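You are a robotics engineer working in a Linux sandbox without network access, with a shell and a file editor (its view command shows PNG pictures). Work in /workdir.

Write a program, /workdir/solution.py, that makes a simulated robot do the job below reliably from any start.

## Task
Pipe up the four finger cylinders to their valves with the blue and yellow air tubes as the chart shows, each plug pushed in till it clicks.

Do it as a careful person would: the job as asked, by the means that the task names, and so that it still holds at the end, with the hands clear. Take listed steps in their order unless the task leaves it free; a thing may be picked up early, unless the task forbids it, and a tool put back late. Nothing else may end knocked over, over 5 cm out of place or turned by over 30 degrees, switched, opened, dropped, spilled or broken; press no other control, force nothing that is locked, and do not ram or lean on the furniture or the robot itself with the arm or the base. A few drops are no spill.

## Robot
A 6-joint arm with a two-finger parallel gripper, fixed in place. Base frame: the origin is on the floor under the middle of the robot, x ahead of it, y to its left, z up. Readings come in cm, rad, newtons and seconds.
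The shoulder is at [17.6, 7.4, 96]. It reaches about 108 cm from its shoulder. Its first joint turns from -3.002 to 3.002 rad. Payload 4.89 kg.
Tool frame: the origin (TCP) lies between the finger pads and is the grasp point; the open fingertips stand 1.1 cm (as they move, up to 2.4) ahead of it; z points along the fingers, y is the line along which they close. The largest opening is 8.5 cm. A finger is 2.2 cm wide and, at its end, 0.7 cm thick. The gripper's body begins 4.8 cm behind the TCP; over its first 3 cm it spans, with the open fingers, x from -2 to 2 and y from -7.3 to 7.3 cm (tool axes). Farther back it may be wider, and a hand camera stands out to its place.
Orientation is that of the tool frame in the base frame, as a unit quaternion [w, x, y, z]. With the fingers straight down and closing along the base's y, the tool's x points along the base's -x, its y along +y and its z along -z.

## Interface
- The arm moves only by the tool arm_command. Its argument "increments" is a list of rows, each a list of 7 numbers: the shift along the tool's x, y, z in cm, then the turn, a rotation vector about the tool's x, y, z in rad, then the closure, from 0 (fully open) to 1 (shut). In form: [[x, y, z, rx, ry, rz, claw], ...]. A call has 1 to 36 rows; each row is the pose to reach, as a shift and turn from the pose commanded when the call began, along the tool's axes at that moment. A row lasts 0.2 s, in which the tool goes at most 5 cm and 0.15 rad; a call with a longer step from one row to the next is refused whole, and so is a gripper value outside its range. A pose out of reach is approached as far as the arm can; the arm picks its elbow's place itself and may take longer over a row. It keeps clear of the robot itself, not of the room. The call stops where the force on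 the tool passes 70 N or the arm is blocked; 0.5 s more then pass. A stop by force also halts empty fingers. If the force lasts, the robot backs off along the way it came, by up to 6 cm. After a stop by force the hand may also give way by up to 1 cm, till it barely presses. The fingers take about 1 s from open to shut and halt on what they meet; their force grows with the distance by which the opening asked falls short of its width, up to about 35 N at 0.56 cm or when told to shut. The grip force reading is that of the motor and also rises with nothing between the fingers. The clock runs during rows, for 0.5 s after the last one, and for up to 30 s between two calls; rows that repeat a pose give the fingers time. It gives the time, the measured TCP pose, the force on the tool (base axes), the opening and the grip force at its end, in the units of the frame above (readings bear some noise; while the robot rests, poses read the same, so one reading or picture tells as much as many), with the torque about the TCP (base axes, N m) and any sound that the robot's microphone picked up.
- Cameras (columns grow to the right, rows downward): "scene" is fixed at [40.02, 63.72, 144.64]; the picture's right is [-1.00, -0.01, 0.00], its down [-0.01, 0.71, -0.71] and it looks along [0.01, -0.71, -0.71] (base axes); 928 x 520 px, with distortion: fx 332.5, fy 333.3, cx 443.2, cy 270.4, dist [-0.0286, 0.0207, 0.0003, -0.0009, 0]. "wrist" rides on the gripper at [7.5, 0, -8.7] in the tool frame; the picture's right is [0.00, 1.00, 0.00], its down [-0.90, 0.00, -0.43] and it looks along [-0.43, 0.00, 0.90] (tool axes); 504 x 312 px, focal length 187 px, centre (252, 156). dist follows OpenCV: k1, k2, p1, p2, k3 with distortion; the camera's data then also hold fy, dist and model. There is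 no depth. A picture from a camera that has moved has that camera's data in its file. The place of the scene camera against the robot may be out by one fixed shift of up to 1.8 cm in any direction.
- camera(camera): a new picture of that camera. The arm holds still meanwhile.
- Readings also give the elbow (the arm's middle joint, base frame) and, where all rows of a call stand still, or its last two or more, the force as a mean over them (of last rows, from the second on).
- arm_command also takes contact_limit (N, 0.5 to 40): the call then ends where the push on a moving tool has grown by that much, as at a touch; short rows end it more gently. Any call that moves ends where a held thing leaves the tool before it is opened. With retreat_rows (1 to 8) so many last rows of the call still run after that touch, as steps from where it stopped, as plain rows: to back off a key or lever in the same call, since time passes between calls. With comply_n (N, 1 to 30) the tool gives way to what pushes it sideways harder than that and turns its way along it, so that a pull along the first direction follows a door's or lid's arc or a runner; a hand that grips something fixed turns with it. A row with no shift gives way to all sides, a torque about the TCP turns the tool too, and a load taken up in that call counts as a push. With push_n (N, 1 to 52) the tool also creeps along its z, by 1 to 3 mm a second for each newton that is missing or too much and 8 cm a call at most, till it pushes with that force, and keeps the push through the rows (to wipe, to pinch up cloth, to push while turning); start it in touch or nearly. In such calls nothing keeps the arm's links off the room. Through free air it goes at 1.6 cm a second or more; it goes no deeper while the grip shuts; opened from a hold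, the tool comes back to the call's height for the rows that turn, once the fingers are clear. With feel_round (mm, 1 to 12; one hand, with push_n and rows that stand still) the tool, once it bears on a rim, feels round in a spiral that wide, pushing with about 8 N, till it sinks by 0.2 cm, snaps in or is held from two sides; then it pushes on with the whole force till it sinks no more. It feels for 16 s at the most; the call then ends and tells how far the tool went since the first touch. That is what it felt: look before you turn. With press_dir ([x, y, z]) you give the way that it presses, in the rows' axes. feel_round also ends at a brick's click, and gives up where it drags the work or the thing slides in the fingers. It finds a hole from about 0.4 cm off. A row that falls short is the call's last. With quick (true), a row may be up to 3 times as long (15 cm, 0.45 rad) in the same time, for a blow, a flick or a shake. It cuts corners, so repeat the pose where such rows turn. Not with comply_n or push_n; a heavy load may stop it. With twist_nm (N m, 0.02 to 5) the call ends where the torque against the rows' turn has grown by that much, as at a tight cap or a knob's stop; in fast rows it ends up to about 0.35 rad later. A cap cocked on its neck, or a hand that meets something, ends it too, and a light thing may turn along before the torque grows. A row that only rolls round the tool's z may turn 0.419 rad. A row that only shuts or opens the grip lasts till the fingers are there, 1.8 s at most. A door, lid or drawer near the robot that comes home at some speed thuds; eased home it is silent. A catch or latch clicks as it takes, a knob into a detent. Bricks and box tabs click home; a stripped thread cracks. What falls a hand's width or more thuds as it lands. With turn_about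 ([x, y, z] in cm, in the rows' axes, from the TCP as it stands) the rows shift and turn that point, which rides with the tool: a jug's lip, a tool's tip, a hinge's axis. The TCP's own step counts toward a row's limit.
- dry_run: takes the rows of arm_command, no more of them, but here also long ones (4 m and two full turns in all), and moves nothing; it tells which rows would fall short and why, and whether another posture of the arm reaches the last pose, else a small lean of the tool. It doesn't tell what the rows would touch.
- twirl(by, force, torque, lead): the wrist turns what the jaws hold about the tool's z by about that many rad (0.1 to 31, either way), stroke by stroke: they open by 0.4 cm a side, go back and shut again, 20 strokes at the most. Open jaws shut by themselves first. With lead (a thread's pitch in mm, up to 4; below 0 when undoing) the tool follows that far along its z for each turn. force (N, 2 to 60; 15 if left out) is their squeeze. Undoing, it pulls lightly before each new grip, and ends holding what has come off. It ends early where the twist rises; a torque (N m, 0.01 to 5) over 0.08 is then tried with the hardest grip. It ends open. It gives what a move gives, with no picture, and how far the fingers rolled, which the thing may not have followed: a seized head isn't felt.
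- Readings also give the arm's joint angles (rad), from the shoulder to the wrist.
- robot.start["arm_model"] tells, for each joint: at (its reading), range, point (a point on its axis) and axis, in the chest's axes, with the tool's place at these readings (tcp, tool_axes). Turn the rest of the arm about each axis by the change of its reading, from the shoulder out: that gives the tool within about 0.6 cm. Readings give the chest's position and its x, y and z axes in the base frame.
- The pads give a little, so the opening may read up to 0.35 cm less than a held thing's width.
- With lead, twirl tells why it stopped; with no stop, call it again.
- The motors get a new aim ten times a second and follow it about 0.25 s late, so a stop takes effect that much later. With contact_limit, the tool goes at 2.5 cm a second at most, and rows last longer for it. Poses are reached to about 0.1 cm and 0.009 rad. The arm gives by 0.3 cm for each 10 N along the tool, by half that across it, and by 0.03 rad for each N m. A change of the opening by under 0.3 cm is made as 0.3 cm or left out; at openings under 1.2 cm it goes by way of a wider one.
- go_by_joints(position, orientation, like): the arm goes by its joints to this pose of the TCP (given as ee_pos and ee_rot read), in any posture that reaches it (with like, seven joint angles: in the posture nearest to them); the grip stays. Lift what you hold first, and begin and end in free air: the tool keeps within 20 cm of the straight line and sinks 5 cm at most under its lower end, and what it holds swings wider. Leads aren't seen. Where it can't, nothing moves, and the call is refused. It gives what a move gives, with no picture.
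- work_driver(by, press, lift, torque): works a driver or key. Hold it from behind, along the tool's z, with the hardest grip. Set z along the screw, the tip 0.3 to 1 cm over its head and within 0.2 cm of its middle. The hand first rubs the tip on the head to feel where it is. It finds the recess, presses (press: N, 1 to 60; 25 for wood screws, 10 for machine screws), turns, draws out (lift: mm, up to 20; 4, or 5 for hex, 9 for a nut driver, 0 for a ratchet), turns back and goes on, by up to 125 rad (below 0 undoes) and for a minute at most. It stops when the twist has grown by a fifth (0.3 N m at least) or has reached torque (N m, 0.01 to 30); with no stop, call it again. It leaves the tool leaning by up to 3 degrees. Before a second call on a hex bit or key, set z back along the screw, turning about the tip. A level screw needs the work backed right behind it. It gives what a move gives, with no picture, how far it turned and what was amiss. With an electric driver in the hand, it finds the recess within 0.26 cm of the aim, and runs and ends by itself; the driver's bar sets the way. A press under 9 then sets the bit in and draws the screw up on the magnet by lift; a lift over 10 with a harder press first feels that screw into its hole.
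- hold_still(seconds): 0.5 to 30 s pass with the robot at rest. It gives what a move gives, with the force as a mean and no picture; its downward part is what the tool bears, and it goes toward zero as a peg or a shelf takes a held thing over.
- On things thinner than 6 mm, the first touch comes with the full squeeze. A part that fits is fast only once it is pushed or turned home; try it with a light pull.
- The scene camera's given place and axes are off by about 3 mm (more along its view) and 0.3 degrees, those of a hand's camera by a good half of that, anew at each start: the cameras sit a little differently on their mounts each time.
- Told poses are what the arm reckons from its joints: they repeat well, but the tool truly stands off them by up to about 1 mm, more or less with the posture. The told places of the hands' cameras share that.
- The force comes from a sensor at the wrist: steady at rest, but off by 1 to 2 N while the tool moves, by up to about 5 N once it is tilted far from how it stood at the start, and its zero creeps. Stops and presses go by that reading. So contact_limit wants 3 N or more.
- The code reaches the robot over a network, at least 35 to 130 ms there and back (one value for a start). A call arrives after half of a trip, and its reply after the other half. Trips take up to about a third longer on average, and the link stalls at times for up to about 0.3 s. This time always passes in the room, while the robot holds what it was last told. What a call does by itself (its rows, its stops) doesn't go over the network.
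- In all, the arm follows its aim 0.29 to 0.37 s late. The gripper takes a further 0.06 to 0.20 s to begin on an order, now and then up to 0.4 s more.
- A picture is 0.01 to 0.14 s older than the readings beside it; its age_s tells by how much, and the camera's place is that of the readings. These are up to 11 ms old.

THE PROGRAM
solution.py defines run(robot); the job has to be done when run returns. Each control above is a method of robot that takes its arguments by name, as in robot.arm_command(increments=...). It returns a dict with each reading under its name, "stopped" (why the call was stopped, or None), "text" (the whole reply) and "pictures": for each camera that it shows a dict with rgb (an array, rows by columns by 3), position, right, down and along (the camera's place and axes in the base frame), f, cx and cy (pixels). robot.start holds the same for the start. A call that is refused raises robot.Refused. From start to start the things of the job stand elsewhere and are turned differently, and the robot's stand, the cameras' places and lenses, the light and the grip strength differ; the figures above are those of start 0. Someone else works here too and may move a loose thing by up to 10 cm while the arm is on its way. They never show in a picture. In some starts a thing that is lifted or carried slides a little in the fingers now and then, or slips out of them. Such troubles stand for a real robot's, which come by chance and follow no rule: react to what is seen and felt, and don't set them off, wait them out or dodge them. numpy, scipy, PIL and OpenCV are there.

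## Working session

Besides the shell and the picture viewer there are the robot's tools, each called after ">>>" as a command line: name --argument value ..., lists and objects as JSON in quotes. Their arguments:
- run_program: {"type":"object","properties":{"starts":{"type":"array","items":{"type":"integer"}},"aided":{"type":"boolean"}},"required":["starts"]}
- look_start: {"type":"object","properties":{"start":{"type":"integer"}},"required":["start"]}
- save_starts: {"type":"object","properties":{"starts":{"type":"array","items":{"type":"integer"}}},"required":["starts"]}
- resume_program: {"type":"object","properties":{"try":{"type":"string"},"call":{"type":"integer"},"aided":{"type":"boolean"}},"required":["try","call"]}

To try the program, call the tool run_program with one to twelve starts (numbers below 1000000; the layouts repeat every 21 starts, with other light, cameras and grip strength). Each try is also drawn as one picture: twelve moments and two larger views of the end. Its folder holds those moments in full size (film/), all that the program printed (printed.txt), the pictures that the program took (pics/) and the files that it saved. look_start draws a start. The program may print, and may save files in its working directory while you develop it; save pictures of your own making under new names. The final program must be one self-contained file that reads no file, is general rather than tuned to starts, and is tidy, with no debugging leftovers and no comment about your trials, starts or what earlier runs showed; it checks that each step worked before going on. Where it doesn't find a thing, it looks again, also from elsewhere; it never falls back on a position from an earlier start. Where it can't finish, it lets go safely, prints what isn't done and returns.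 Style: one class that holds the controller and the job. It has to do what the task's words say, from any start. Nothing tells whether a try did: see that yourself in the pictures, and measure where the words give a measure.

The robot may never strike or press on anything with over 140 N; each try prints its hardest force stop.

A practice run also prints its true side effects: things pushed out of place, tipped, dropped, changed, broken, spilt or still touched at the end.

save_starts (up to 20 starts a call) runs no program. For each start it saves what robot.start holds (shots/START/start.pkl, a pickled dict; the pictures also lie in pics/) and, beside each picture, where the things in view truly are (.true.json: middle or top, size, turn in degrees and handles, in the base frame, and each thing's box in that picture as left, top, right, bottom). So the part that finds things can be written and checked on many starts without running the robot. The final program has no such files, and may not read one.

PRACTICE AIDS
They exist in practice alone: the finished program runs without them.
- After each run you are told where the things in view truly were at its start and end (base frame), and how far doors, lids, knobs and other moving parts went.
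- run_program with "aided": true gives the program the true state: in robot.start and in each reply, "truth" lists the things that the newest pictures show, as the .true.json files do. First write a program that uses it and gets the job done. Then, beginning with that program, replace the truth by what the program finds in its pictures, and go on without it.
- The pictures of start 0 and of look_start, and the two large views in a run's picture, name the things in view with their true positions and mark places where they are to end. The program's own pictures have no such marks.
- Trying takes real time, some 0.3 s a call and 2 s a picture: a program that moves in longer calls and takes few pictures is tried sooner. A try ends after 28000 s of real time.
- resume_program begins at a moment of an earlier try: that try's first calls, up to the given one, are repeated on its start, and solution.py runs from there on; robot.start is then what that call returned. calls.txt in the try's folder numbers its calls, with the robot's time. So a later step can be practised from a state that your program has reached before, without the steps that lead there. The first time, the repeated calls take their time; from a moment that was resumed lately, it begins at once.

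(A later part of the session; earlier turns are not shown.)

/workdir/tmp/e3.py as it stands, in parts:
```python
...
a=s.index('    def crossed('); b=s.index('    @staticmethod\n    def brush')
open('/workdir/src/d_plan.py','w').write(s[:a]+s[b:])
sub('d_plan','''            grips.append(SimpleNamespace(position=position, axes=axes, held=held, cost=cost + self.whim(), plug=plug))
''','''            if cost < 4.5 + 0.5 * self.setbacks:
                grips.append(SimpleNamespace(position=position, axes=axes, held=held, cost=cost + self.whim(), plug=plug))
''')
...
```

>>> run_program --starts '[105,107,108,113,114,116,120,122,123,109,119,118]' --aided false

```text
start 105: the program ran to its end; ended at 2163 s after 746 calls; force stops 0; side effects: none; picture: runs/015_start105/film.png
truly, at the start (base frame, cm): blue air tube middle [63.2, 22.2, 74.3]; blue tube plug middle [62.9, 11.1, 74.7], turned 10.0 degrees; blue tube plug middle [67.1, 11.8, 74.7], turned 10.0 degrees; blue air tube middle [83.4, 20.9, 74.6]; blue tube plug middle [82.6, 9.2, 74.7], turned -3.0 degrees; blue tube plug middle [88.4, 11.5, 74.7], turned 17.0 degrees; blue air tube middle [79.7, -51.6, 74.3]; blue tube plug middle [73.5, -42.5, 74.7], turned 23.0 degrees; blue tube plug middle [77.3, -40.8, 74.7], turned 23.0 degrees; blue air tube middle [99.9, -42.3, 74.3]; blue tube plug middle [102.6, -31.6, 74.7], turned -25.0 degrees; blue tube plug middle [106.4, -33.4, 74.7], turned -25.0 degrees; yellow air tube middle [80.0, 18.7, 75.6]; yellow tube plug middle [73.8, 10.0, 74.7], turned 148.0 degrees; yellow tube plug middle [76.6, 8.4, 74.7], turned 165.0 degrees; yellow air tube middle [88.8, 24.2, 74.3]
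truly, at the end (base frame, cm): blue air tube middle [76.8, -6.9, 82.5]; blue tube plug middle [70.3, -5.4, 82.2], turned 180.0 degrees; blue tube plug middle [82.7, -10.8, 81.8], turned 150.0 degrees; blue air tube middle [73.9, -5.6, 84.1]; blue tube plug middle [82.7, -2.4, 81.8], turned -138.0 degrees; blue tube plug middle [70.3, -11.8, 82.2], turned 179.0 degrees; blue air tube middle [78.7, -24.0, 91.4]; blue tube plug middle [70.3, -24.6, 82.2], turned -1.0 degrees; blue tube plug middle [82.7, -19.2, 81.8], turned -45.0 degrees; blue air tube middle [74.7, -25.7, 87.0]; blue tube plug middle [70.3, -18.2, 82.3], turned 0.0 degrees; blue tube plug middle [82.7, -27.6, 81.8], turned 31.0 degrees; yellow air tube middle [79.8, -4.6, 86.0]; yellow tube plug middle [89.9, -2.4, 81.8], turned -45.0 degrees; yellow tube plug middle [74.3, -11.8, 82.2], turned 17.0 degrees; yellow air tube middle [82.8, -9.1, 91.6]
blue tube 1 to B: the plug did not snap in

start 107: the program ran to its end; ended at 1855 s after 669 calls; force stops 0; side effects: none; picture: runs/015_start107/film.png
truly, at the start (base frame, cm): blue air tube middle [52.1, 29.3, 74.3]; blue tube plug middle [49.9, 18.5, 74.7], turned 0.0 degrees; blue tube plug middle [54.1, 18.4, 74.7], turned 0.0 degrees; blue air tube middle [68.7, 29.0, 74.3]; blue tube plug middle [67.1, 18.1, 74.7], turned 3.0 degrees; blue tube plug middle [71.3, 18.2, 74.7], turned 3.0 degrees; blue air tube middle [60.6, -42.3, 74.3]; blue tube plug middle [58.7, -31.3, 74.7], turned -1.0 degrees; blue tube plug middle [62.9, -31.4, 74.7], turned -1.0 degrees; blue air tube middle [75.8, -44.0, 74.4]; blue tube plug middle [77.8, -34.0, 74.7], turned -118.0 degrees; blue tube plug middle [81.4, -33.9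, 74.7], turned -18.0 degrees; yellow air tube middle [62.3, 33.0, 74.3]; yellow tube plug middle [55.6, 24.3, 74.7], turned -27.0 degrees; yellow tube plug middle [59.3, 22.4, 74.7], turned -27.0 degrees; yellow air tube middle [86.3, 31.7, 74.3]
truly, at the end (base frame, cm): blue air tube middle [59.9, -3.3, 84.6]; blue tube plug middle [67.7, -0.8, 81.8], turned 15.0 degrees; blue tube plug middle [55.3, 4.6, 82.2], turned -179.0 degrees; blue air tube middle [60.9, 5.1, 83.6]; blue tube plug middle [55.3, -1.8, 82.2], turned -179.0 degrees; blue tube plug middle [67.7, 7.6, 81.8], turned 166.0 degrees; blue air tube middle [63.8, -14.8, 83.9]; blue tube plug middle [55.3, -14.6, 82.2], turned 1.0 degrees; blue tube plug middle [67.7, -9.2, 81.8], turned 31.0 degrees; blue air tube middle [58.7, -16.2, 84.6]; blue tube plug middle [55.3, -8.2, 82.3], turned -1.0 degrees; blue tube plug middle [67.7, -17.6, 82.1], turned 60.0 degrees; yellow air tube middle [65.9, -3.1, 85.5]; yellow tube plug middle [74.9, -0.8, 81.8], turned 16.0 degrees; yellow tube plug middle [59.3, 4.6, 82.2], turned -180.0 degrees; yellow air tube middle [65.0, 5.1, 84.7]
blue tube 3 to D: the plug did not snap in

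start 108: the program ran to its end; ended at 2427 s after 866 calls; force stops 0; side effects: none; picture: runs/015_start108/film.png
truly, at the start (base frame, cm): blue air tube middle [58.5, 27.2, 74.3]; blue tube plug middle [59.0, 16.2, 74.7], turned 14.0 degrees; blue tube plug middle [63.1, 17.1, 74.7], turned 14.0 degrees; blue air tube middle [79.0, 32.7, 74.5]; blue tube plug middle [76.2, 22.7, 74.7], turned -17.0 degrees; blue tube plug middle [77.6, 21.5, 74.7], turned -34.0 degrees; blue air tube middle [66.7, -41.3, 74.3]; blue tube plug middle [67.2, -30.4, 74.7], turned -14.0 degrees; blue tube plug middle [71.3, -31.2, 74.7], turned -15.0 degrees; blue air tube middle [87.4, -40.0, 74.3]; blue tube plug middle [87.6, -28.9, 74.7], turned -12.0 degrees; blue tube plug middle [91.7, -29.8, 74.7], turned -12.0 degrees; yellow air tube middle [73.4, 33.2, 74.4]; yellow tube plug middle [66.3, 24.6, 74.7], turned -23.0 degrees; yellow tube plug middle [70.1, 22.8, 74.7], turned -30.0 degrees; yellow air tube middle [83.2, 32.1, 74.4]
truly, at the end (base frame, cm): blue air tube middle [71.8, 3.1, 82.3]; blue tube plug middle [65.3, 4.6, 82.2], turned -179.0 degrees; blue tube plug middle [77.7, -0.8, 81.8], turned 152.0 degrees; blue air tube middle [72.0, 4.8, 85.9]; blue tube plug middle [77.7, 7.5, 81.8], turned 31.0 degrees; blue tube plug middle [65.3, -1.8, 82.3], turned 5.0 degrees; blue air tube middle [71.7, -13.2, 82.3]; blue tube plug middle [65.3, -14.6, 82.2], turned -1.0 degrees; blue tube plug middle [77.7, -9.2, 81.8], turned 13.0 degrees; blue air tube middle [69.0, -15.7, 84.1]; blue tube plug middle [65.3, -8.2, 82.2], turned -1.0 degrees; blue tube plug middle [77.7, -17.6, 81.8], turned 31.0 degrees; yellow air tube middle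 [75.9, -3.1, 85.5]; yellow tube plug middle [84.9, -0.8, 81.8], turned 30.0 degrees; yellow tube plug middle [69.3, 4.6, 82.2], turned 180.0 degrees; yellow air tube middle [74.7, 6.8, 87.4]
blue tube 2 to A: the hand met something on its way
blue tube 2 to A: the plug is no longer where it was seen
blue tube 2 to A: the hand met something on its way
blue tube 2 to A: the hand met something on its way
yellow tube 4 to C: the plug did not snap in

start 113: the program ran to its end; ended at 1806 s after 642 calls; force stops 0; side effects: none; picture: runs/015_start113/film.png
truly, at the start (base frame, cm): blue air tube middle [52.8, 22.6, 74.3]; blue tube plug middle [52.9, 11.6, 74.7], turned 12.0 degrees; blue tube plug middle [57.0, 12.4, 74.7], turned 12.0 degrees; blue air tube middle [69.5, 24.0, 74.3]; blue tube plug middle [70.8, 12.4, 74.7], turned 19.0 degrees; blue tube plug middle [74.7, 15.0, 74.7], turned 10.0 degrees; blue air tube middle [66.7, -52.5, 74.3]; blue tube plug middle [62.2, -42.4, 74.7], turned 13.0 degrees; blue tube plug middle [66.3, -41.5, 74.7], turned 13.0 degrees; blue air tube middle [83.1, -52.8, 74.3]; blue tube plug middle [80.0, -42.2, 74.7], turned 6.0 degrees; blue tube plug middle [84.2, -41.8, 74.7], turned 6.0 degrees; yellow air tube middle [65.7, 24.1, 74.5]; yellow tube plug middle [58.6, 15.8, 74.7], turned -25.0 degrees; yellow tube plug middle [65.3, 12.3, 74.7], turned -52.0 degrees; yellow air tube middle [90.3, 19.9, 74.3]
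truly, at the end (base frame, cm): blue air tube middle [64.1, -4.9, 83.6]; blue tube plug middle [60.3, -11.8, 82.2], turned 180.0 degrees; blue tube plug middle [72.7, -2.4, 81.8], turned 150.0 degrees; blue air tube middle [67.1, -7.1, 82.2]; blue tube plug middle [60.3, -5.4, 82.2], turned -179.0 degrees; blue tube plug middle [72.7, -10.8, 81.8], turned 151.0 degrees; blue air tube middle [68.5, -24.1, 83.3]; blue tube plug middle [60.3, -24.6, 82.2], turned 0.0 degrees; blue tube plug middle [72.7, -19.2, 81.8], turned 14.0 degrees; blue air tube middle [69.8, -19.1, 89.4]; blue tube plug middle [72.7, -27.6, 81.8], turned 121.0 degrees; blue tube plug middle [60.3, -18.2, 82.2], turned 0.0 degrees; yellow air tube middle [70.9, -13.1, 85.1]; yellow tube plug middle [79.9, -10.8, 81.8], turned 17.0 degrees; yellow tube plug middle [64.3, -5.4, 82.2], turned -179.0 degrees; yellow air tube middle [71.2, -4.5, 84.4]

start 114: the program ran to its end; ended at 1908 s after 674 calls; force stops 0; side effects: none; picture: runs/015_start114/film.png
truly, at the start (base frame, cm): blue air tube middle [59.4, 29.0, 74.3]; blue tube plug middle [55.0, 18.8, 74.7], turned -12.0 degrees; blue tube plug middle [59.1, 17.9, 74.7], turned -12.0 degrees; blue air tube middle [72.1, 31.1, 74.3]; blue tube plug middle [72.5, 20.7, 74.7], turned 15.0 degrees; blue tube plug middle [75.5, 20.2, 74.7], turned 12.0 degrees; blue air tube middle [63.8, -38.7, 74.4]; blue tube plug middle [61.9, -27.9, 74.7], turned 2.0 degrees; blue tube plug middle [65.6, -27.7, 74.7], turned -1.0 degrees; blue air tube middle [77.5, -39.5, 74.3]; blue tube plug middle [80.6, -28.9, 74.7], turned -27.0 degrees; blue tube plug middle [84.4, -30.8, 74.7], turned -27.0 degrees; yellow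 air tube middle [62.2, 29.3, 74.7]; yellow tube plug middle [61.8, 18.8, 74.8], turned -101.0 degrees; yellow tube plug middle [66.0, 19.2, 74.7], turned -155.0 degrees; yellow air tube middle [81.6, 30.3, 74.3]
truly, at the end (base frame, cm): blue air tube middle [64.9, -3.3, 84.8]; blue tube plug middle [72.7, -0.8, 81.8], turned 13.0 degrees; blue tube plug middle [60.3, 4.6, 82.2], turned 179.0 degrees; blue air tube middle [65.3, 5.3, 83.7]; blue tube plug middle [60.3, -1.8, 82.2], turned -180.0 degrees; blue tube plug middle [72.7, 7.6, 81.8], turned 133.0 degrees; blue air tube middle [67.9, -14.0, 82.6]; blue tube plug middle [60.3, -14.6, 82.2], turned -1.0 degrees; blue tube plug middle [72.7, -9.2, 81.8], turned 30.0 degrees; blue air tube middle [63.9, -15.8, 84.1]; blue tube plug middle [60.3, -8.2, 82.2], turned 0.0 degrees; blue tube plug middle [72.7, -17.6, 81.8], turned 45.0 degrees; yellow air tube middle [71.9, 2.9, 82.6]; yellow tube plug middle [79.9, -0.8, 81.8], turned -30.0 degrees; yellow tube plug middle [64.3, 4.6, 82.2], turned 1.0 degrees; yellow air tube middle [69.6, 5.3, 84.3]
yellow tube 3 to D: the plug did not snap in

start 116: the program ran to its end; ended at 1526 s after 585 calls; force stops 0; side effects: none; picture: runs/015_start116/film.png
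truly, at the start (base frame, cm): blue air tube middle [46.2, 33.6, 74.3]; blue tube plug middle [43.5, 22.9, 74.7], turned -3.0 degrees; blue tube plug middle [47.7, 22.6, 74.7], turned -3.0 degrees; blue air tube middle [64.8, 32.7, 74.3]; blue tube plug middle [62.0, 22.0, 74.7], turned -4.0 degrees; blue tube plug middle [66.2, 21.7, 74.7], turned -4.0 degrees; blue air tube middle [54.3, -33.0, 74.3]; blue tube plug middle [53.4, -21.9, 74.7], turned -6.0 degrees; blue tube plug middle [57.5, -22.4, 74.7], turned -6.0 degrees; blue air tube middle [73.6, -33.6, 74.3]; blue tube plug middle [69.3, -23.4, 74.7], turned 12.0 degrees; blue tube plug middle [73.4, -22.5, 74.7], turned 12.0 degrees; yellow air tube middle [53.2, 35.0, 74.3]; yellow tube plug middle [52.3, 24.0, 74.7], turned 6.0 degrees; yellow tube plug middle [56.4, 24.4, 74.7], turned 6.0 degrees; yellow air tube middle [79.7, 35.0, 74.3]
truly, at the end (base frame, cm): blue air tube middle [58.6, 6.5, 91.5]; blue tube plug middle [62.7, 12.6, 81.8], turned 103.0 degrees; blue tube plug middle [50.3, 3.2, 82.2], turned -150.0 degrees; blue air tube middle [57.7, 8.4, 82.7]; blue tube plug middle [50.3, 9.6, 82.3], turned 166.0 degrees; blue tube plug middle [62.7, 4.2, 81.8], turned 152.0 degrees; blue air tube middle [58.4, -9.0, 83.4]; blue tube plug middle [50.3, -9.6, 82.2], turned 15.0 degrees; blue tube plug middle [62.7, -4.2, 81.8], turned 30.0 degrees; blue air tube middle [53.9, -11.1, 84.8]; blue tube plug middle [50.3, -3.2, 82.3], turned -31.0 degrees; blue tube plug middle [62.7, -12.6, 81.8], turned 45.0 degrees; yellow air tube middle [62.0, 7.5, 82.3]; yellow tube plug middle [54.3, 9.6, 82.2], turned -179.0 degrees; yellow tube plug middle [69.9, 4.2, 81.8], turned 148.0 degrees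; yellow air tube middle [60.8, 10.7, 84.2]

start 120: the program ran to its end; ended at 1871 s after 677 calls; force stops 0; side effects: none; picture: runs/015_start120/film.png
truly, at the start (base frame, cm): blue air tube middle [44.4, 37.0, 74.3]; blue tube plug middle [44.2, 26.0, 74.7], turned 10.0 degrees; blue tube plug middle [48.3, 26.7, 74.7], turned 10.0 degrees; blue air tube middle [60.2, 38.7, 74.4]; blue tube plug middle [60.7, 28.3, 74.7], turned -71.0 degrees; blue tube plug middle [65.0, 28.1, 74.7], turned 19.0 degrees; blue air tube middle [49.7, -39.9, 74.5]; blue tube plug middle [52.0, -29.6, 74.7], turned -17.0 degrees; blue tube plug middle [56.2, -30.3, 74.7], turned 8.0 degrees; blue air tube middle [78.6, -33.6, 74.3]; blue tube plug middle [74.6, -23.3, 74.7], turned 10.0 degrees; blue tube plug middle [78.8, -22.6, 74.7], turned 10.0 degrees; yellow air tube middle [54.8, 37.0, 74.4]; yellow tube plug middle [52.4, 25.4, 74.7], turned 8.0 degrees; yellow tube plug middle [56.5, 27.0, 74.7], turned -10.0 degrees; yellow air tube middle [68.9, 38.4, 74.3]
truly, at the end (base frame, cm): blue air tube middle [58.6, 6.5, 91.4]; blue tube plug middle [62.7, 12.6, 81.8], turned 58.0 degrees; blue tube plug middle [50.3, 3.2, 82.2], turned -136.0 degrees; blue air tube middle [57.3, 7.6, 82.3]; blue tube plug middle [50.3, 9.6, 82.2], turned 166.0 degrees; blue tube plug middle [62.7, 4.2, 81.8], turned 150.0 degrees; blue air tube middle [57.6, -7.4, 82.1]; blue tube plug middle [50.3, -9.6, 82.2], turned 15.0 degrees; blue tube plug middle [62.7, -4.2, 81.8], turned 31.0 degrees; blue air tube middle [56.0, -10.3, 85.2]; blue tube plug middle [50.3, -3.2, 82.2], turned 30.0 degrees; blue tube plug middle [62.7, -12.6, 81.8], turned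 17.0 degrees; yellow air tube middle [60.9, 2.5, 87.4]; yellow tube plug middle [54.3, 9.6, 82.2], turned 179.0 degrees; yellow tube plug middle [69.9, 4.2, 81.8], turned 151.0 degrees; yellow air tube middle [61.1, 9.4, 85.4]
yellow tube 1 to B: the plug did not snap in

start 122: the program ran to its end; ended at 1814 s after 660 calls; force stops 0; side effects: none; picture: runs/015_start122/film.png
truly, at the start (base frame, cm): blue air tube middle [54.2, 24.2, 74.3]; blue tube plug middle [51.8, 13.4, 74.7], turned -1.0 degrees; blue tube plug middle [56.0, 13.3, 74.7], turned -1.0 degrees; blue air tube middle [75.6, 22.7, 74.3]; blue tube plug middle [70.5, 12.9, 74.7], turned -16.0 degrees; blue tube plug middle [74.5, 11.7, 74.7], turned -17.0 degrees; blue air tube middle [71.8, -52.1, 74.3]; blue tube plug middle [68.4, -41.6, 74.7], turned 7.0 degrees; blue tube plug middle [72.6, -41.1, 74.7], turned 8.0 degrees; blue air tube middle [88.2, -43.4, 74.3]; blue tube plug middle [81.8, -34.3, 74.7], turned 24.0 degrees; blue tube plug middle [85.7, -32.6, 74.7], turned 24.0 degrees; yellow air tube middle [62.8, 26.7, 74.3]; yellow tube plug middle [60.0, 16.1, 74.7], turned -4.0 degrees; yellow tube plug middle [64.1, 15.8, 74.7], turned -4.0 degrees; yellow air tube middle [78.8, 28.0, 74.4]
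truly, at the end (base frame, cm): blue air tube middle [68.7, -3.8, 91.5]; blue tube plug middle [72.7, 2.5, 81.9], turned 103.0 degrees; blue tube plug middle [60.3, -6.8, 82.2], turned -180.0 degrees; blue air tube middle [67.7, -1.3, 82.7]; blue tube plug middle [60.3, -0.4, 82.2], turned 179.0 degrees; blue tube plug middle [72.7, -5.9, 81.8], turned 149.0 degrees; blue air tube middle [69.0, -17.4, 83.4]; blue tube plug middle [60.3, -19.6, 82.2], turned 32.0 degrees; blue tube plug middle [72.7, -14.2, 81.8], turned 16.0 degrees; blue air tube middle [69.6, -14.5, 89.8]; blue tube plug middle [72.7, -22.6, 81.8], turned 121.0 degrees; blue tube plug middle [60.3, -13.3, 82.2], turned 0.0 degrees; yellow air tube middle [72.3, -2.5, 82.3]; yellow tube plug middle [64.3, -0.4, 82.2], turned -180.0 degrees; yellow tube plug middle [79.9, -5.8, 81.8], turned 149.0 degrees; yellow air tube middle [70.9, 0.7, 84.2]

start 123: the program ran to its end; ended at 2203 s after 745 calls; force stops 0; side effects: none; picture: runs/015_start123/film.png
truly, at the start (base frame, cm): blue air tube middle [61.1, 31.7, 74.3]; blue tube plug middle [58.2, 21.0, 74.7], turned -4.0 degrees; blue tube plug middle [62.4, 20.7, 74.7], turned -4.0 degrees; blue air tube middle [81.5, 29.9, 74.3]; blue tube plug middle [76.8, 19.9, 74.7], turned -14.0 degrees; blue tube plug middle [80.9, 18.9, 74.7], turned -14.0 degrees; blue air tube middle [66.7, -43.1, 74.4]; blue tube plug middle [67.2, -32.1, 74.7], turned -104.0 degrees; blue tube plug middle [71.5, -33.0, 74.7], turned -12.0 degrees; blue air tube middle [87.2, -44.5, 74.3]; blue tube plug middle [84.4, -33.8, 74.7], turned 4.0 degrees; blue tube plug middle [88.6, -33.5, 74.7], turned 4.0 degrees; yellow air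 tube middle [67.1, 34.5, 74.3]; yellow tube plug middle [68.0, 23.5, 74.7], turned 16.0 degrees; yellow tube plug middle [72.0, 24.6, 74.7], turned 16.0 degrees; yellow air tube middle [92.1, 32.4, 74.3]
truly, at the end (base frame, cm): blue air tube middle [73.6, 1.4, 91.5]; blue tube plug middle [77.7, 7.6, 81.8], turned 108.0 degrees; blue tube plug middle [65.3, -1.8, 82.2], turned -179.0 degrees; blue air tube middle [73.1, 3.3, 82.7]; blue tube plug middle [65.3, 4.6, 82.2], turned 165.0 degrees; blue tube plug middle [77.7, -0.8, 81.8], turned 152.0 degrees; blue air tube middle [71.9, -17.6, 83.0]; blue tube plug middle [65.3, -14.6, 82.3], turned 15.0 degrees; blue tube plug middle [77.7, -9.2, 81.8], turned 79.0 degrees; blue air tube middle [69.0, -16.5, 85.3]; blue tube plug middle [65.3, -8.2, 82.2], turned -30.0 degrees; blue tube plug middle [77.7, -17.6, 81.8], turned 45.0 degrees; yellow air tube middle [77.5, 2.4, 82.4]; yellow tube plug middle [69.3, 4.6, 82.2], turned 179.0 degrees; yellow tube plug middle [84.9, -0.8, 81.8], turned 164.0 degrees; yellow air tube middle [75.8, 5.7, 84.2]
blue tube 4 to C: the fingers did not close on the plug's barrel
yellow tube 3 to D: the hand met something on its way
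yellow tube 3 to D: the hand met something on its way

start 109: the program ran to its end; ended at 2353 s after 823 calls; force stops 0; side effects: none; picture: runs/015_start109/film.png
truly, at the start (base frame, cm): blue air tube middle [49.3, 27.0, 74.2]; blue tube plug middle [53.0, 16.6, 74.7], turned 19.0 degrees; blue tube plug middle [56.7, 18.8, 74.7], turned 36.0 degrees; blue air tube middle [76.4, 29.6, 74.4]; blue tube plug middle [71.6, 19.6, 74.7], turned -24.0 degrees; blue tube plug middle [75.8, 18.7, 74.7], turned -15.0 degrees; blue air tube middle [61.9, -50.4, 74.3]; blue tube plug middle [62.3, -39.3, 74.7], turned -13.0 degrees; blue tube plug middle [66.3, -40.2, 74.7], turned -12.0 degrees; blue air tube middle [86.5, -47.9, 74.3]; blue tube plug middle [85.0, -37.0, 74.7], turned -3.0 degrees; blue tube plug middle [89.2, -37.2, 74.7], turned -3.0 degrees; yellow air tube middle [73.6, 24.4, 74.3]; yellow tube plug middle [67.2, 15.7, 74.7], turned -21.0 degrees; yellow tube plug middle [70.8, 13.6, 74.7], turned -26.0 degrees; yellow air tube middle [85.6, 23.8, 74.3]
truly, at the end (base frame, cm): blue air tube middle [68.8, -0.2, 84.0]; blue tube plug middle [60.3, -0.4, 82.2], turned 166.0 degrees; blue tube plug middle [72.7, -5.8, 81.8], turned 150.0 degrees; blue air tube middle [63.7, 1.4, 87.8]; blue tube plug middle [60.3, -6.8, 82.2], turned -179.0 degrees; blue tube plug middle [72.6, 2.6, 81.9], turned 90.0 degrees; blue air tube middle [67.0, -16.8, 82.4]; blue tube plug middle [60.3, -19.6, 82.2], turned -1.0 degrees; blue tube plug middle [72.7, -14.2, 81.8], turned 32.0 degrees; blue air tube middle [69.1, -16.2, 89.3]; blue tube plug middle [72.7, -22.6, 81.8], turned 143.0 degrees; blue tube plug middle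 [60.3, -13.3, 82.2], turned 0.0 degrees; yellow air tube middle [73.3, -2.3, 83.2]; yellow tube plug middle [64.3, -0.4, 82.2], turned -179.0 degrees; yellow tube plug middle [79.9, -5.8, 81.8], turned 114.0 degrees; yellow air tube middle [70.0, 1.8, 85.5]
blue tube 2 to A: the plug did not snap in
blue tube 2 to A: the plug did not snap in

start 119: the program ran to its end; ended at 2491 s after 828 calls; force stops 0; side effects: none; picture: runs/015_start119/film.png
truly, at the start (base frame, cm): blue air tube middle [64.3, 30.5, 74.3]; blue tube plug middle [60.2, 20.2, 74.7], turned -10.0 degrees; blue tube plug middle [64.4, 19.5, 74.7], turned -10.0 degrees; blue air tube middle [80.3, 25.0, 74.4]; blue tube plug middle [76.5, 14.7, 74.7], turned -5.0 degrees; blue tube plug middle [80.6, 13.9, 74.7], turned -135.0 degrees; blue air tube middle [68.4, -47.9, 74.3]; blue tube plug middle [68.1, -36.8, 74.7], turned -9.0 degrees; blue tube plug middle [72.2, -37.5, 74.7], turned -9.0 degrees; blue air tube middle [89.8, -49.6, 74.3]; blue tube plug middle [85.7, -39.3, 74.7], turned 11.0 degrees; blue tube plug middle [89.8, -38.5, 74.7], turned 11.0 degrees; yellow air tube middle [68.1, 23.5, 74.3]; yellow tube plug middle [64.8, 12.7, 74.7], turned 3.0 degrees; yellow tube plug middle [69.0, 12.9, 74.7], turned 2.0 degrees; yellow air tube middle [82.5, 23.2, 74.6]
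truly, at the end (base frame, cm): blue air tube middle [73.7, -3.7, 91.5]; blue tube plug middle [77.7, 2.5, 81.8], turned 104.0 degrees; blue tube plug middle [65.3, -6.8, 82.2], turned -180.0 degrees; blue air tube middle [75.3, 0.9, 85.0]; blue tube plug middle [65.4, -0.4, 82.2], turned 166.0 degrees; blue tube plug middle [77.7, -5.8, 81.8], turned 149.0 degrees; blue air tube middle [73.5, -19.2, 83.4]; blue tube plug middle [65.3, -19.6, 82.2], turned 0.0 degrees; blue tube plug middle [77.7, -14.3, 81.8], turned 14.0 degrees; blue air tube middle [73.9, -14.9, 90.1]; blue tube plug middle [77.7, -22.6, 81.8], turned -180.0 degrees; blue tube plug middle [65.3, -13.2, 82.2], turned 1.0 degrees; yellow air tube middle [75.8, -7.9, 85.3]; yellow tube plug middle [84.9, -5.8, 81.8], turned 30.0 degrees; yellow tube plug middle [69.3, -0.4, 82.2], turned -180.0 degrees; yellow air tube middle [73.7, -18.5, 84.6]

start 118: the program ran to its end; ended at 1825 s after 649 calls; force stops 0; side effects: none; picture: runs/015_start118/film.png
truly, at the start (base frame, cm): blue air tube middle [56.6, 28.2, 74.3]; blue tube plug middle [54.4, 17.4, 74.7], turned -1.0 degrees; blue tube plug middle [58.5, 17.3, 74.7], turned -1.0 degrees; blue air tube middle [72.7, 27.9, 74.4]; blue tube plug middle [72.4, 17.0, 74.7], turned 9.0 degrees; blue tube plug middle [76.3, 17.3, 74.7], turned 10.0 degrees; blue air tube middle [66.3, -50.0, 74.3]; blue tube plug middle [61.3, -40.2, 74.7], turned 19.0 degrees; blue tube plug middle [63.9, -39.3, 74.7], turned 22.0 degrees; blue air tube middle [85.7, -48.9, 74.3]; blue tube plug middle [83.3, -38.0, 74.7], turned 2.0 degrees; blue tube plug middle [87.5, -37.9, 74.7], turned 2.0 degrees; yellow air tube middle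 [67.5, 28.6, 74.4]; yellow tube plug middle [64.1, 17.8, 74.7], turned -8.0 degrees; yellow tube plug middle [67.1, 18.2, 74.7], turned -105.0 degrees; yellow air tube middle [84.5, 23.6, 74.3]
truly, at the end (base frame, cm): blue air tube middle [68.7, -3.6, 91.4]; blue tube plug middle [72.7, 2.6, 81.8], turned 62.0 degrees; blue tube plug middle [60.3, -6.8, 82.2], turned -179.0 degrees; blue air tube middle [66.9, -1.9, 82.2]; blue tube plug middle [60.3, -0.4, 82.2], turned 166.0 degrees; blue tube plug middle [72.7, -5.8, 81.8], turned 150.0 degrees; blue air tube middle [64.1, -11.7, 87.3]; blue tube plug middle [72.7, -14.2, 81.8], turned 165.0 degrees; blue tube plug middle [60.3, -19.6, 82.2], turned 15.0 degrees; blue air tube middle [69.7, -15.5, 88.8]; blue tube plug middle [72.7, -22.6, 81.8], turned 174.0 degrees; blue tube plug middle [60.3, -13.2, 82.2], turned -15.0 degrees; yellow air tube middle [70.7, -8.2, 85.4]; yellow tube plug middle [79.9, -5.8, 81.8], turned 13.0 degrees; yellow tube plug middle [64.3, -0.4, 82.2], turned -180.0 degrees; yellow air tube middle [71.2, 0.4, 84.3]
```

```bash
cd /workdir && cp solution.py tmp/sol_015.py && cp -r src src_v5 && tail -75 runs/015_start107/calls.txt | cut -c1-260; ls runs/015_start107/pics | tail -8
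```

```text
595 1677.0 s arm_command
596 1679.9 s arm_command
597 1681.9 s arm_command
598 1683.2 s arm_command
599 1684.8 s arm_command
600 1685.7 s arm_command
601 1686.7 s arm_command
602 1688.6 s arm_command
603 1696.6 s arm_command
604 1697.8 s arm_command
605 1699.6 s arm_command
606 1701.3 s arm_command
607 1703.7 s arm_command
608 1706.6 s arm_command
609 1709.0 s arm_command
610 1711.9 s arm_command
611 1714.3 s arm_command
612 1717.3 s arm_command
613 1719.2 s arm_command
614 1720.5 s arm_command
615 1731.7 s arm_command
616 1733.7 s arm_command
617 1735.1 s arm_command
618 1739.5 s arm_command
619 1747.6 s arm_command
620 1750.5 s arm_command
621 1750.5 s camera
622 1754.2 s arm_command
623 1754.3 s camera
624 1756.1 s arm_command
625 1756.2 s camera
626 1758.2 s arm_command
627 1758.3 s camera
628 1760.7 s arm_command
629 1760.8 s camera
630 1762.6 s arm_command
631 1762.7 s camera
632 1774.9 s arm_command
633 1775.0 s camera
634 1776.5 s arm_command
635 1780.1 s arm_command
636 1780.2 s camera
637 1784.0 s arm_command
638 1784.0 s camera
639 1785.3 s arm_command
640 1787.5 s arm_command
641 1789.2 s arm_command
642 1790.8 s arm_command
643 1801.6 s arm_command
644 1803.1 s arm_command
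645 1805.4 s arm_command
646 1806.6 s arm_command
647 1808.3 s arm_command
648 1810.1 s arm_command
649 1812.4 s arm_command
650 1815.4 s arm_command
651 1817.8 s arm_command
652 1820.7 s arm_command
653 1821.9 s arm_command
654 1823.4 s arm_command
655 1828.0 s arm_command
656 1834.0 s arm_command
657 1836.7 s arm_command
658 1836.8 s camera
659 1838.8 s arm_command
660 1838.9 s camera
661 1844.1 s arm_command
662 1846.1 s arm_command
663 1846.2 s camera
664 1848.5 s arm_command
665 1848.6 s camera
666 1851.7 s arm_command
667 1851.8 s camera
668 1855.0 s arm_command
669 1855.1 s camera
722_wrist.json
722_wrist.png
724_wrist.json
724_wrist.png
726_wrist.json
726_wrist.png
728_wrist.json
728_wrist.png
```

```bash
cd /workdir && cat > solution.py <<'E'
import numpy as np
def run(robot):
    print(robot.start.get('text'))
    def show(r):
        for t in r.get('truth') or []:
            if 'plug' in t['name'] and abs(t['centre'][1] + 17.6) < 1.5: print(t)
    show(robot.camera(camera='wrist'))
    show(robot.camera(camera='scene'))
E
python3 - <<'E'
import cv2,glob
fs=sorted(glob.glob('/workdir/runs/015_start107/pics/*_wrist.png'))[-6:]
import numpy as np
ims=[cv2.imread(f) for f in fs]
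cv2.imwrite('/workdir/tmp/a.png',np.vstack([np.hstack(ims[:3]),np.hstack(ims[3:])]))
E
```

```text
(no output)
```

>>> resume_program --try "015_start107" --call 652 --aided true

```text
start 107: the program ran to its end; ended at 1821 s after 2 calls; force stops 0; side effects: fa blue3 tube b is still touched; fa yellow2 tube is still touched; picture: runs/016_start107/film.png
truly, at the start (base frame, cm): blue air tube middle [52.1, 29.3, 74.3]; blue tube plug middle [49.9, 18.5, 74.7], turned 0.0 degrees; blue tube plug middle [54.1, 18.4, 74.7], turned 0.0 degrees; blue air tube middle [68.7, 29.0, 74.3]; blue tube plug middle [67.1, 18.1, 74.7], turned 3.0 degrees; blue tube plug middle [71.3, 18.2, 74.7], turned 3.0 degrees; blue air tube middle [60.6, -42.3, 74.3]; blue tube plug middle [58.7, -31.3, 74.7], turned -1.0 degrees; blue tube plug middle [62.9, -31.4, 74.7], turned -1.0 degrees; blue air tube middle [75.8, -44.0, 74.4]; blue tube plug middle [77.8, -34.0, 74.7], turned -118.0 degrees; blue tube plug middle [81.4, -33.9, 74.7], turned -18.0 degrees; yellow air tube middle [62.3, 33.0, 74.3]; yellow tube plug middle [55.6, 24.3, 74.7], turned -27.0 degrees; yellow tube plug middle [59.3, 22.4, 74.7], turned -27.0 degrees; yellow air tube middle [86.3, 31.7, 74.3]
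truly, at the end (base frame, cm): blue air tube middle [59.9, -3.3, 84.6]; blue tube plug middle [67.7, -0.8, 81.8], turned 15.0 degrees; blue tube plug middle [55.3, 4.6, 82.2], turned -179.0 degrees; blue air tube middle [60.9, 5.1, 83.6]; blue tube plug middle [55.3, -1.8, 82.2], turned -179.0 degrees; blue tube plug middle [67.7, 7.6, 81.8], turned 166.0 degrees; blue air tube middle [63.8, -14.8, 83.9]; blue tube plug middle [55.3, -14.6, 82.2], turned 1.0 degrees; blue tube plug middle [67.7, -9.2, 81.8], turned 31.0 degrees; blue air tube middle [58.9, -16.2, 84.6]; blue tube plug middle [55.3, -8.2, 82.3], turned -1.0 degrees; blue tube plug middle [67.8, -17.5, 82.0], turned 61.0 degrees; yellow air tube middle [65.9, -3.1, 85.5]; yellow tube plug middle [74.9, -0.8, 81.8], turned 16.0 degrees; yellow tube plug middle [59.3, 4.6, 82.2], turned -180.0 degrees; yellow air tube middle [65.0, 5.1, 84.7]
clock: 1820.7
ee_pos: [66.8, -19.27, 83.9]
ee_rot: [0.424, -0.436, 0.756, 0.241]
force: [-4.2, 2.5, 21.9]
mean force: [-4.1, 2.41, 22.01]
wrist_torque: [0.38, -0.3, -0.25]
grip_width: 1.4
grasp_force: 28.2
joint angles: [-0.85, 0.648, 0.0, 1.749, 1.925, 0.63, -2.138]
elbow: [23.39, -18.79, 129.91]
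joints allow a turn about the tool's z of: [5.061, -0.873]
chest position: [-0.04, 0.01, 95.99]
chest axes: [[1.0, 0.0, 0.0005], [0.0, 1.0, -0.0001], [-0.0005, 0.0001, 1.0]]
heard: snap
{'name': 'blue tube plug', 'centre': [67.8, -17.5, 82.0], 'size': [1.4, 1.4, 3.9], 'yaw': 61.0, 'tilt': 4, 'foot_top_z': [80.0, 84.0]}
{'name': 'blue tube plug', 'centre': [67.8, -17.5, 82.0], 'size': [1.4, 1.4, 3.9], 'yaw': 61.0, 'tilt': 4, 'foot_top_z': [80.0, 84.0]}
```

```bash
cd /workdir && ls runs/016_start107 runs/016_start107/pics && python3 - <<'E'
import cv2,glob,numpy as np
f=sorted(glob.glob('/workdir/runs/016_start107/pics/*_wrist.png'))[-1]
im=cv2.imread(f); cv2.imwrite('/workdir/tmp/b.png',cv2.resize(im,None,fx=2.5,fy=2.5,interpolation=cv2.INTER_CUBIC))
E
```

```text
runs/016_start107:
calls.txt
film
film.png
pics
printed.txt
solution.py

runs/016_start107/pics:
713_wrist.json
713_wrist.png
714_scene.json
714_scene.png
```

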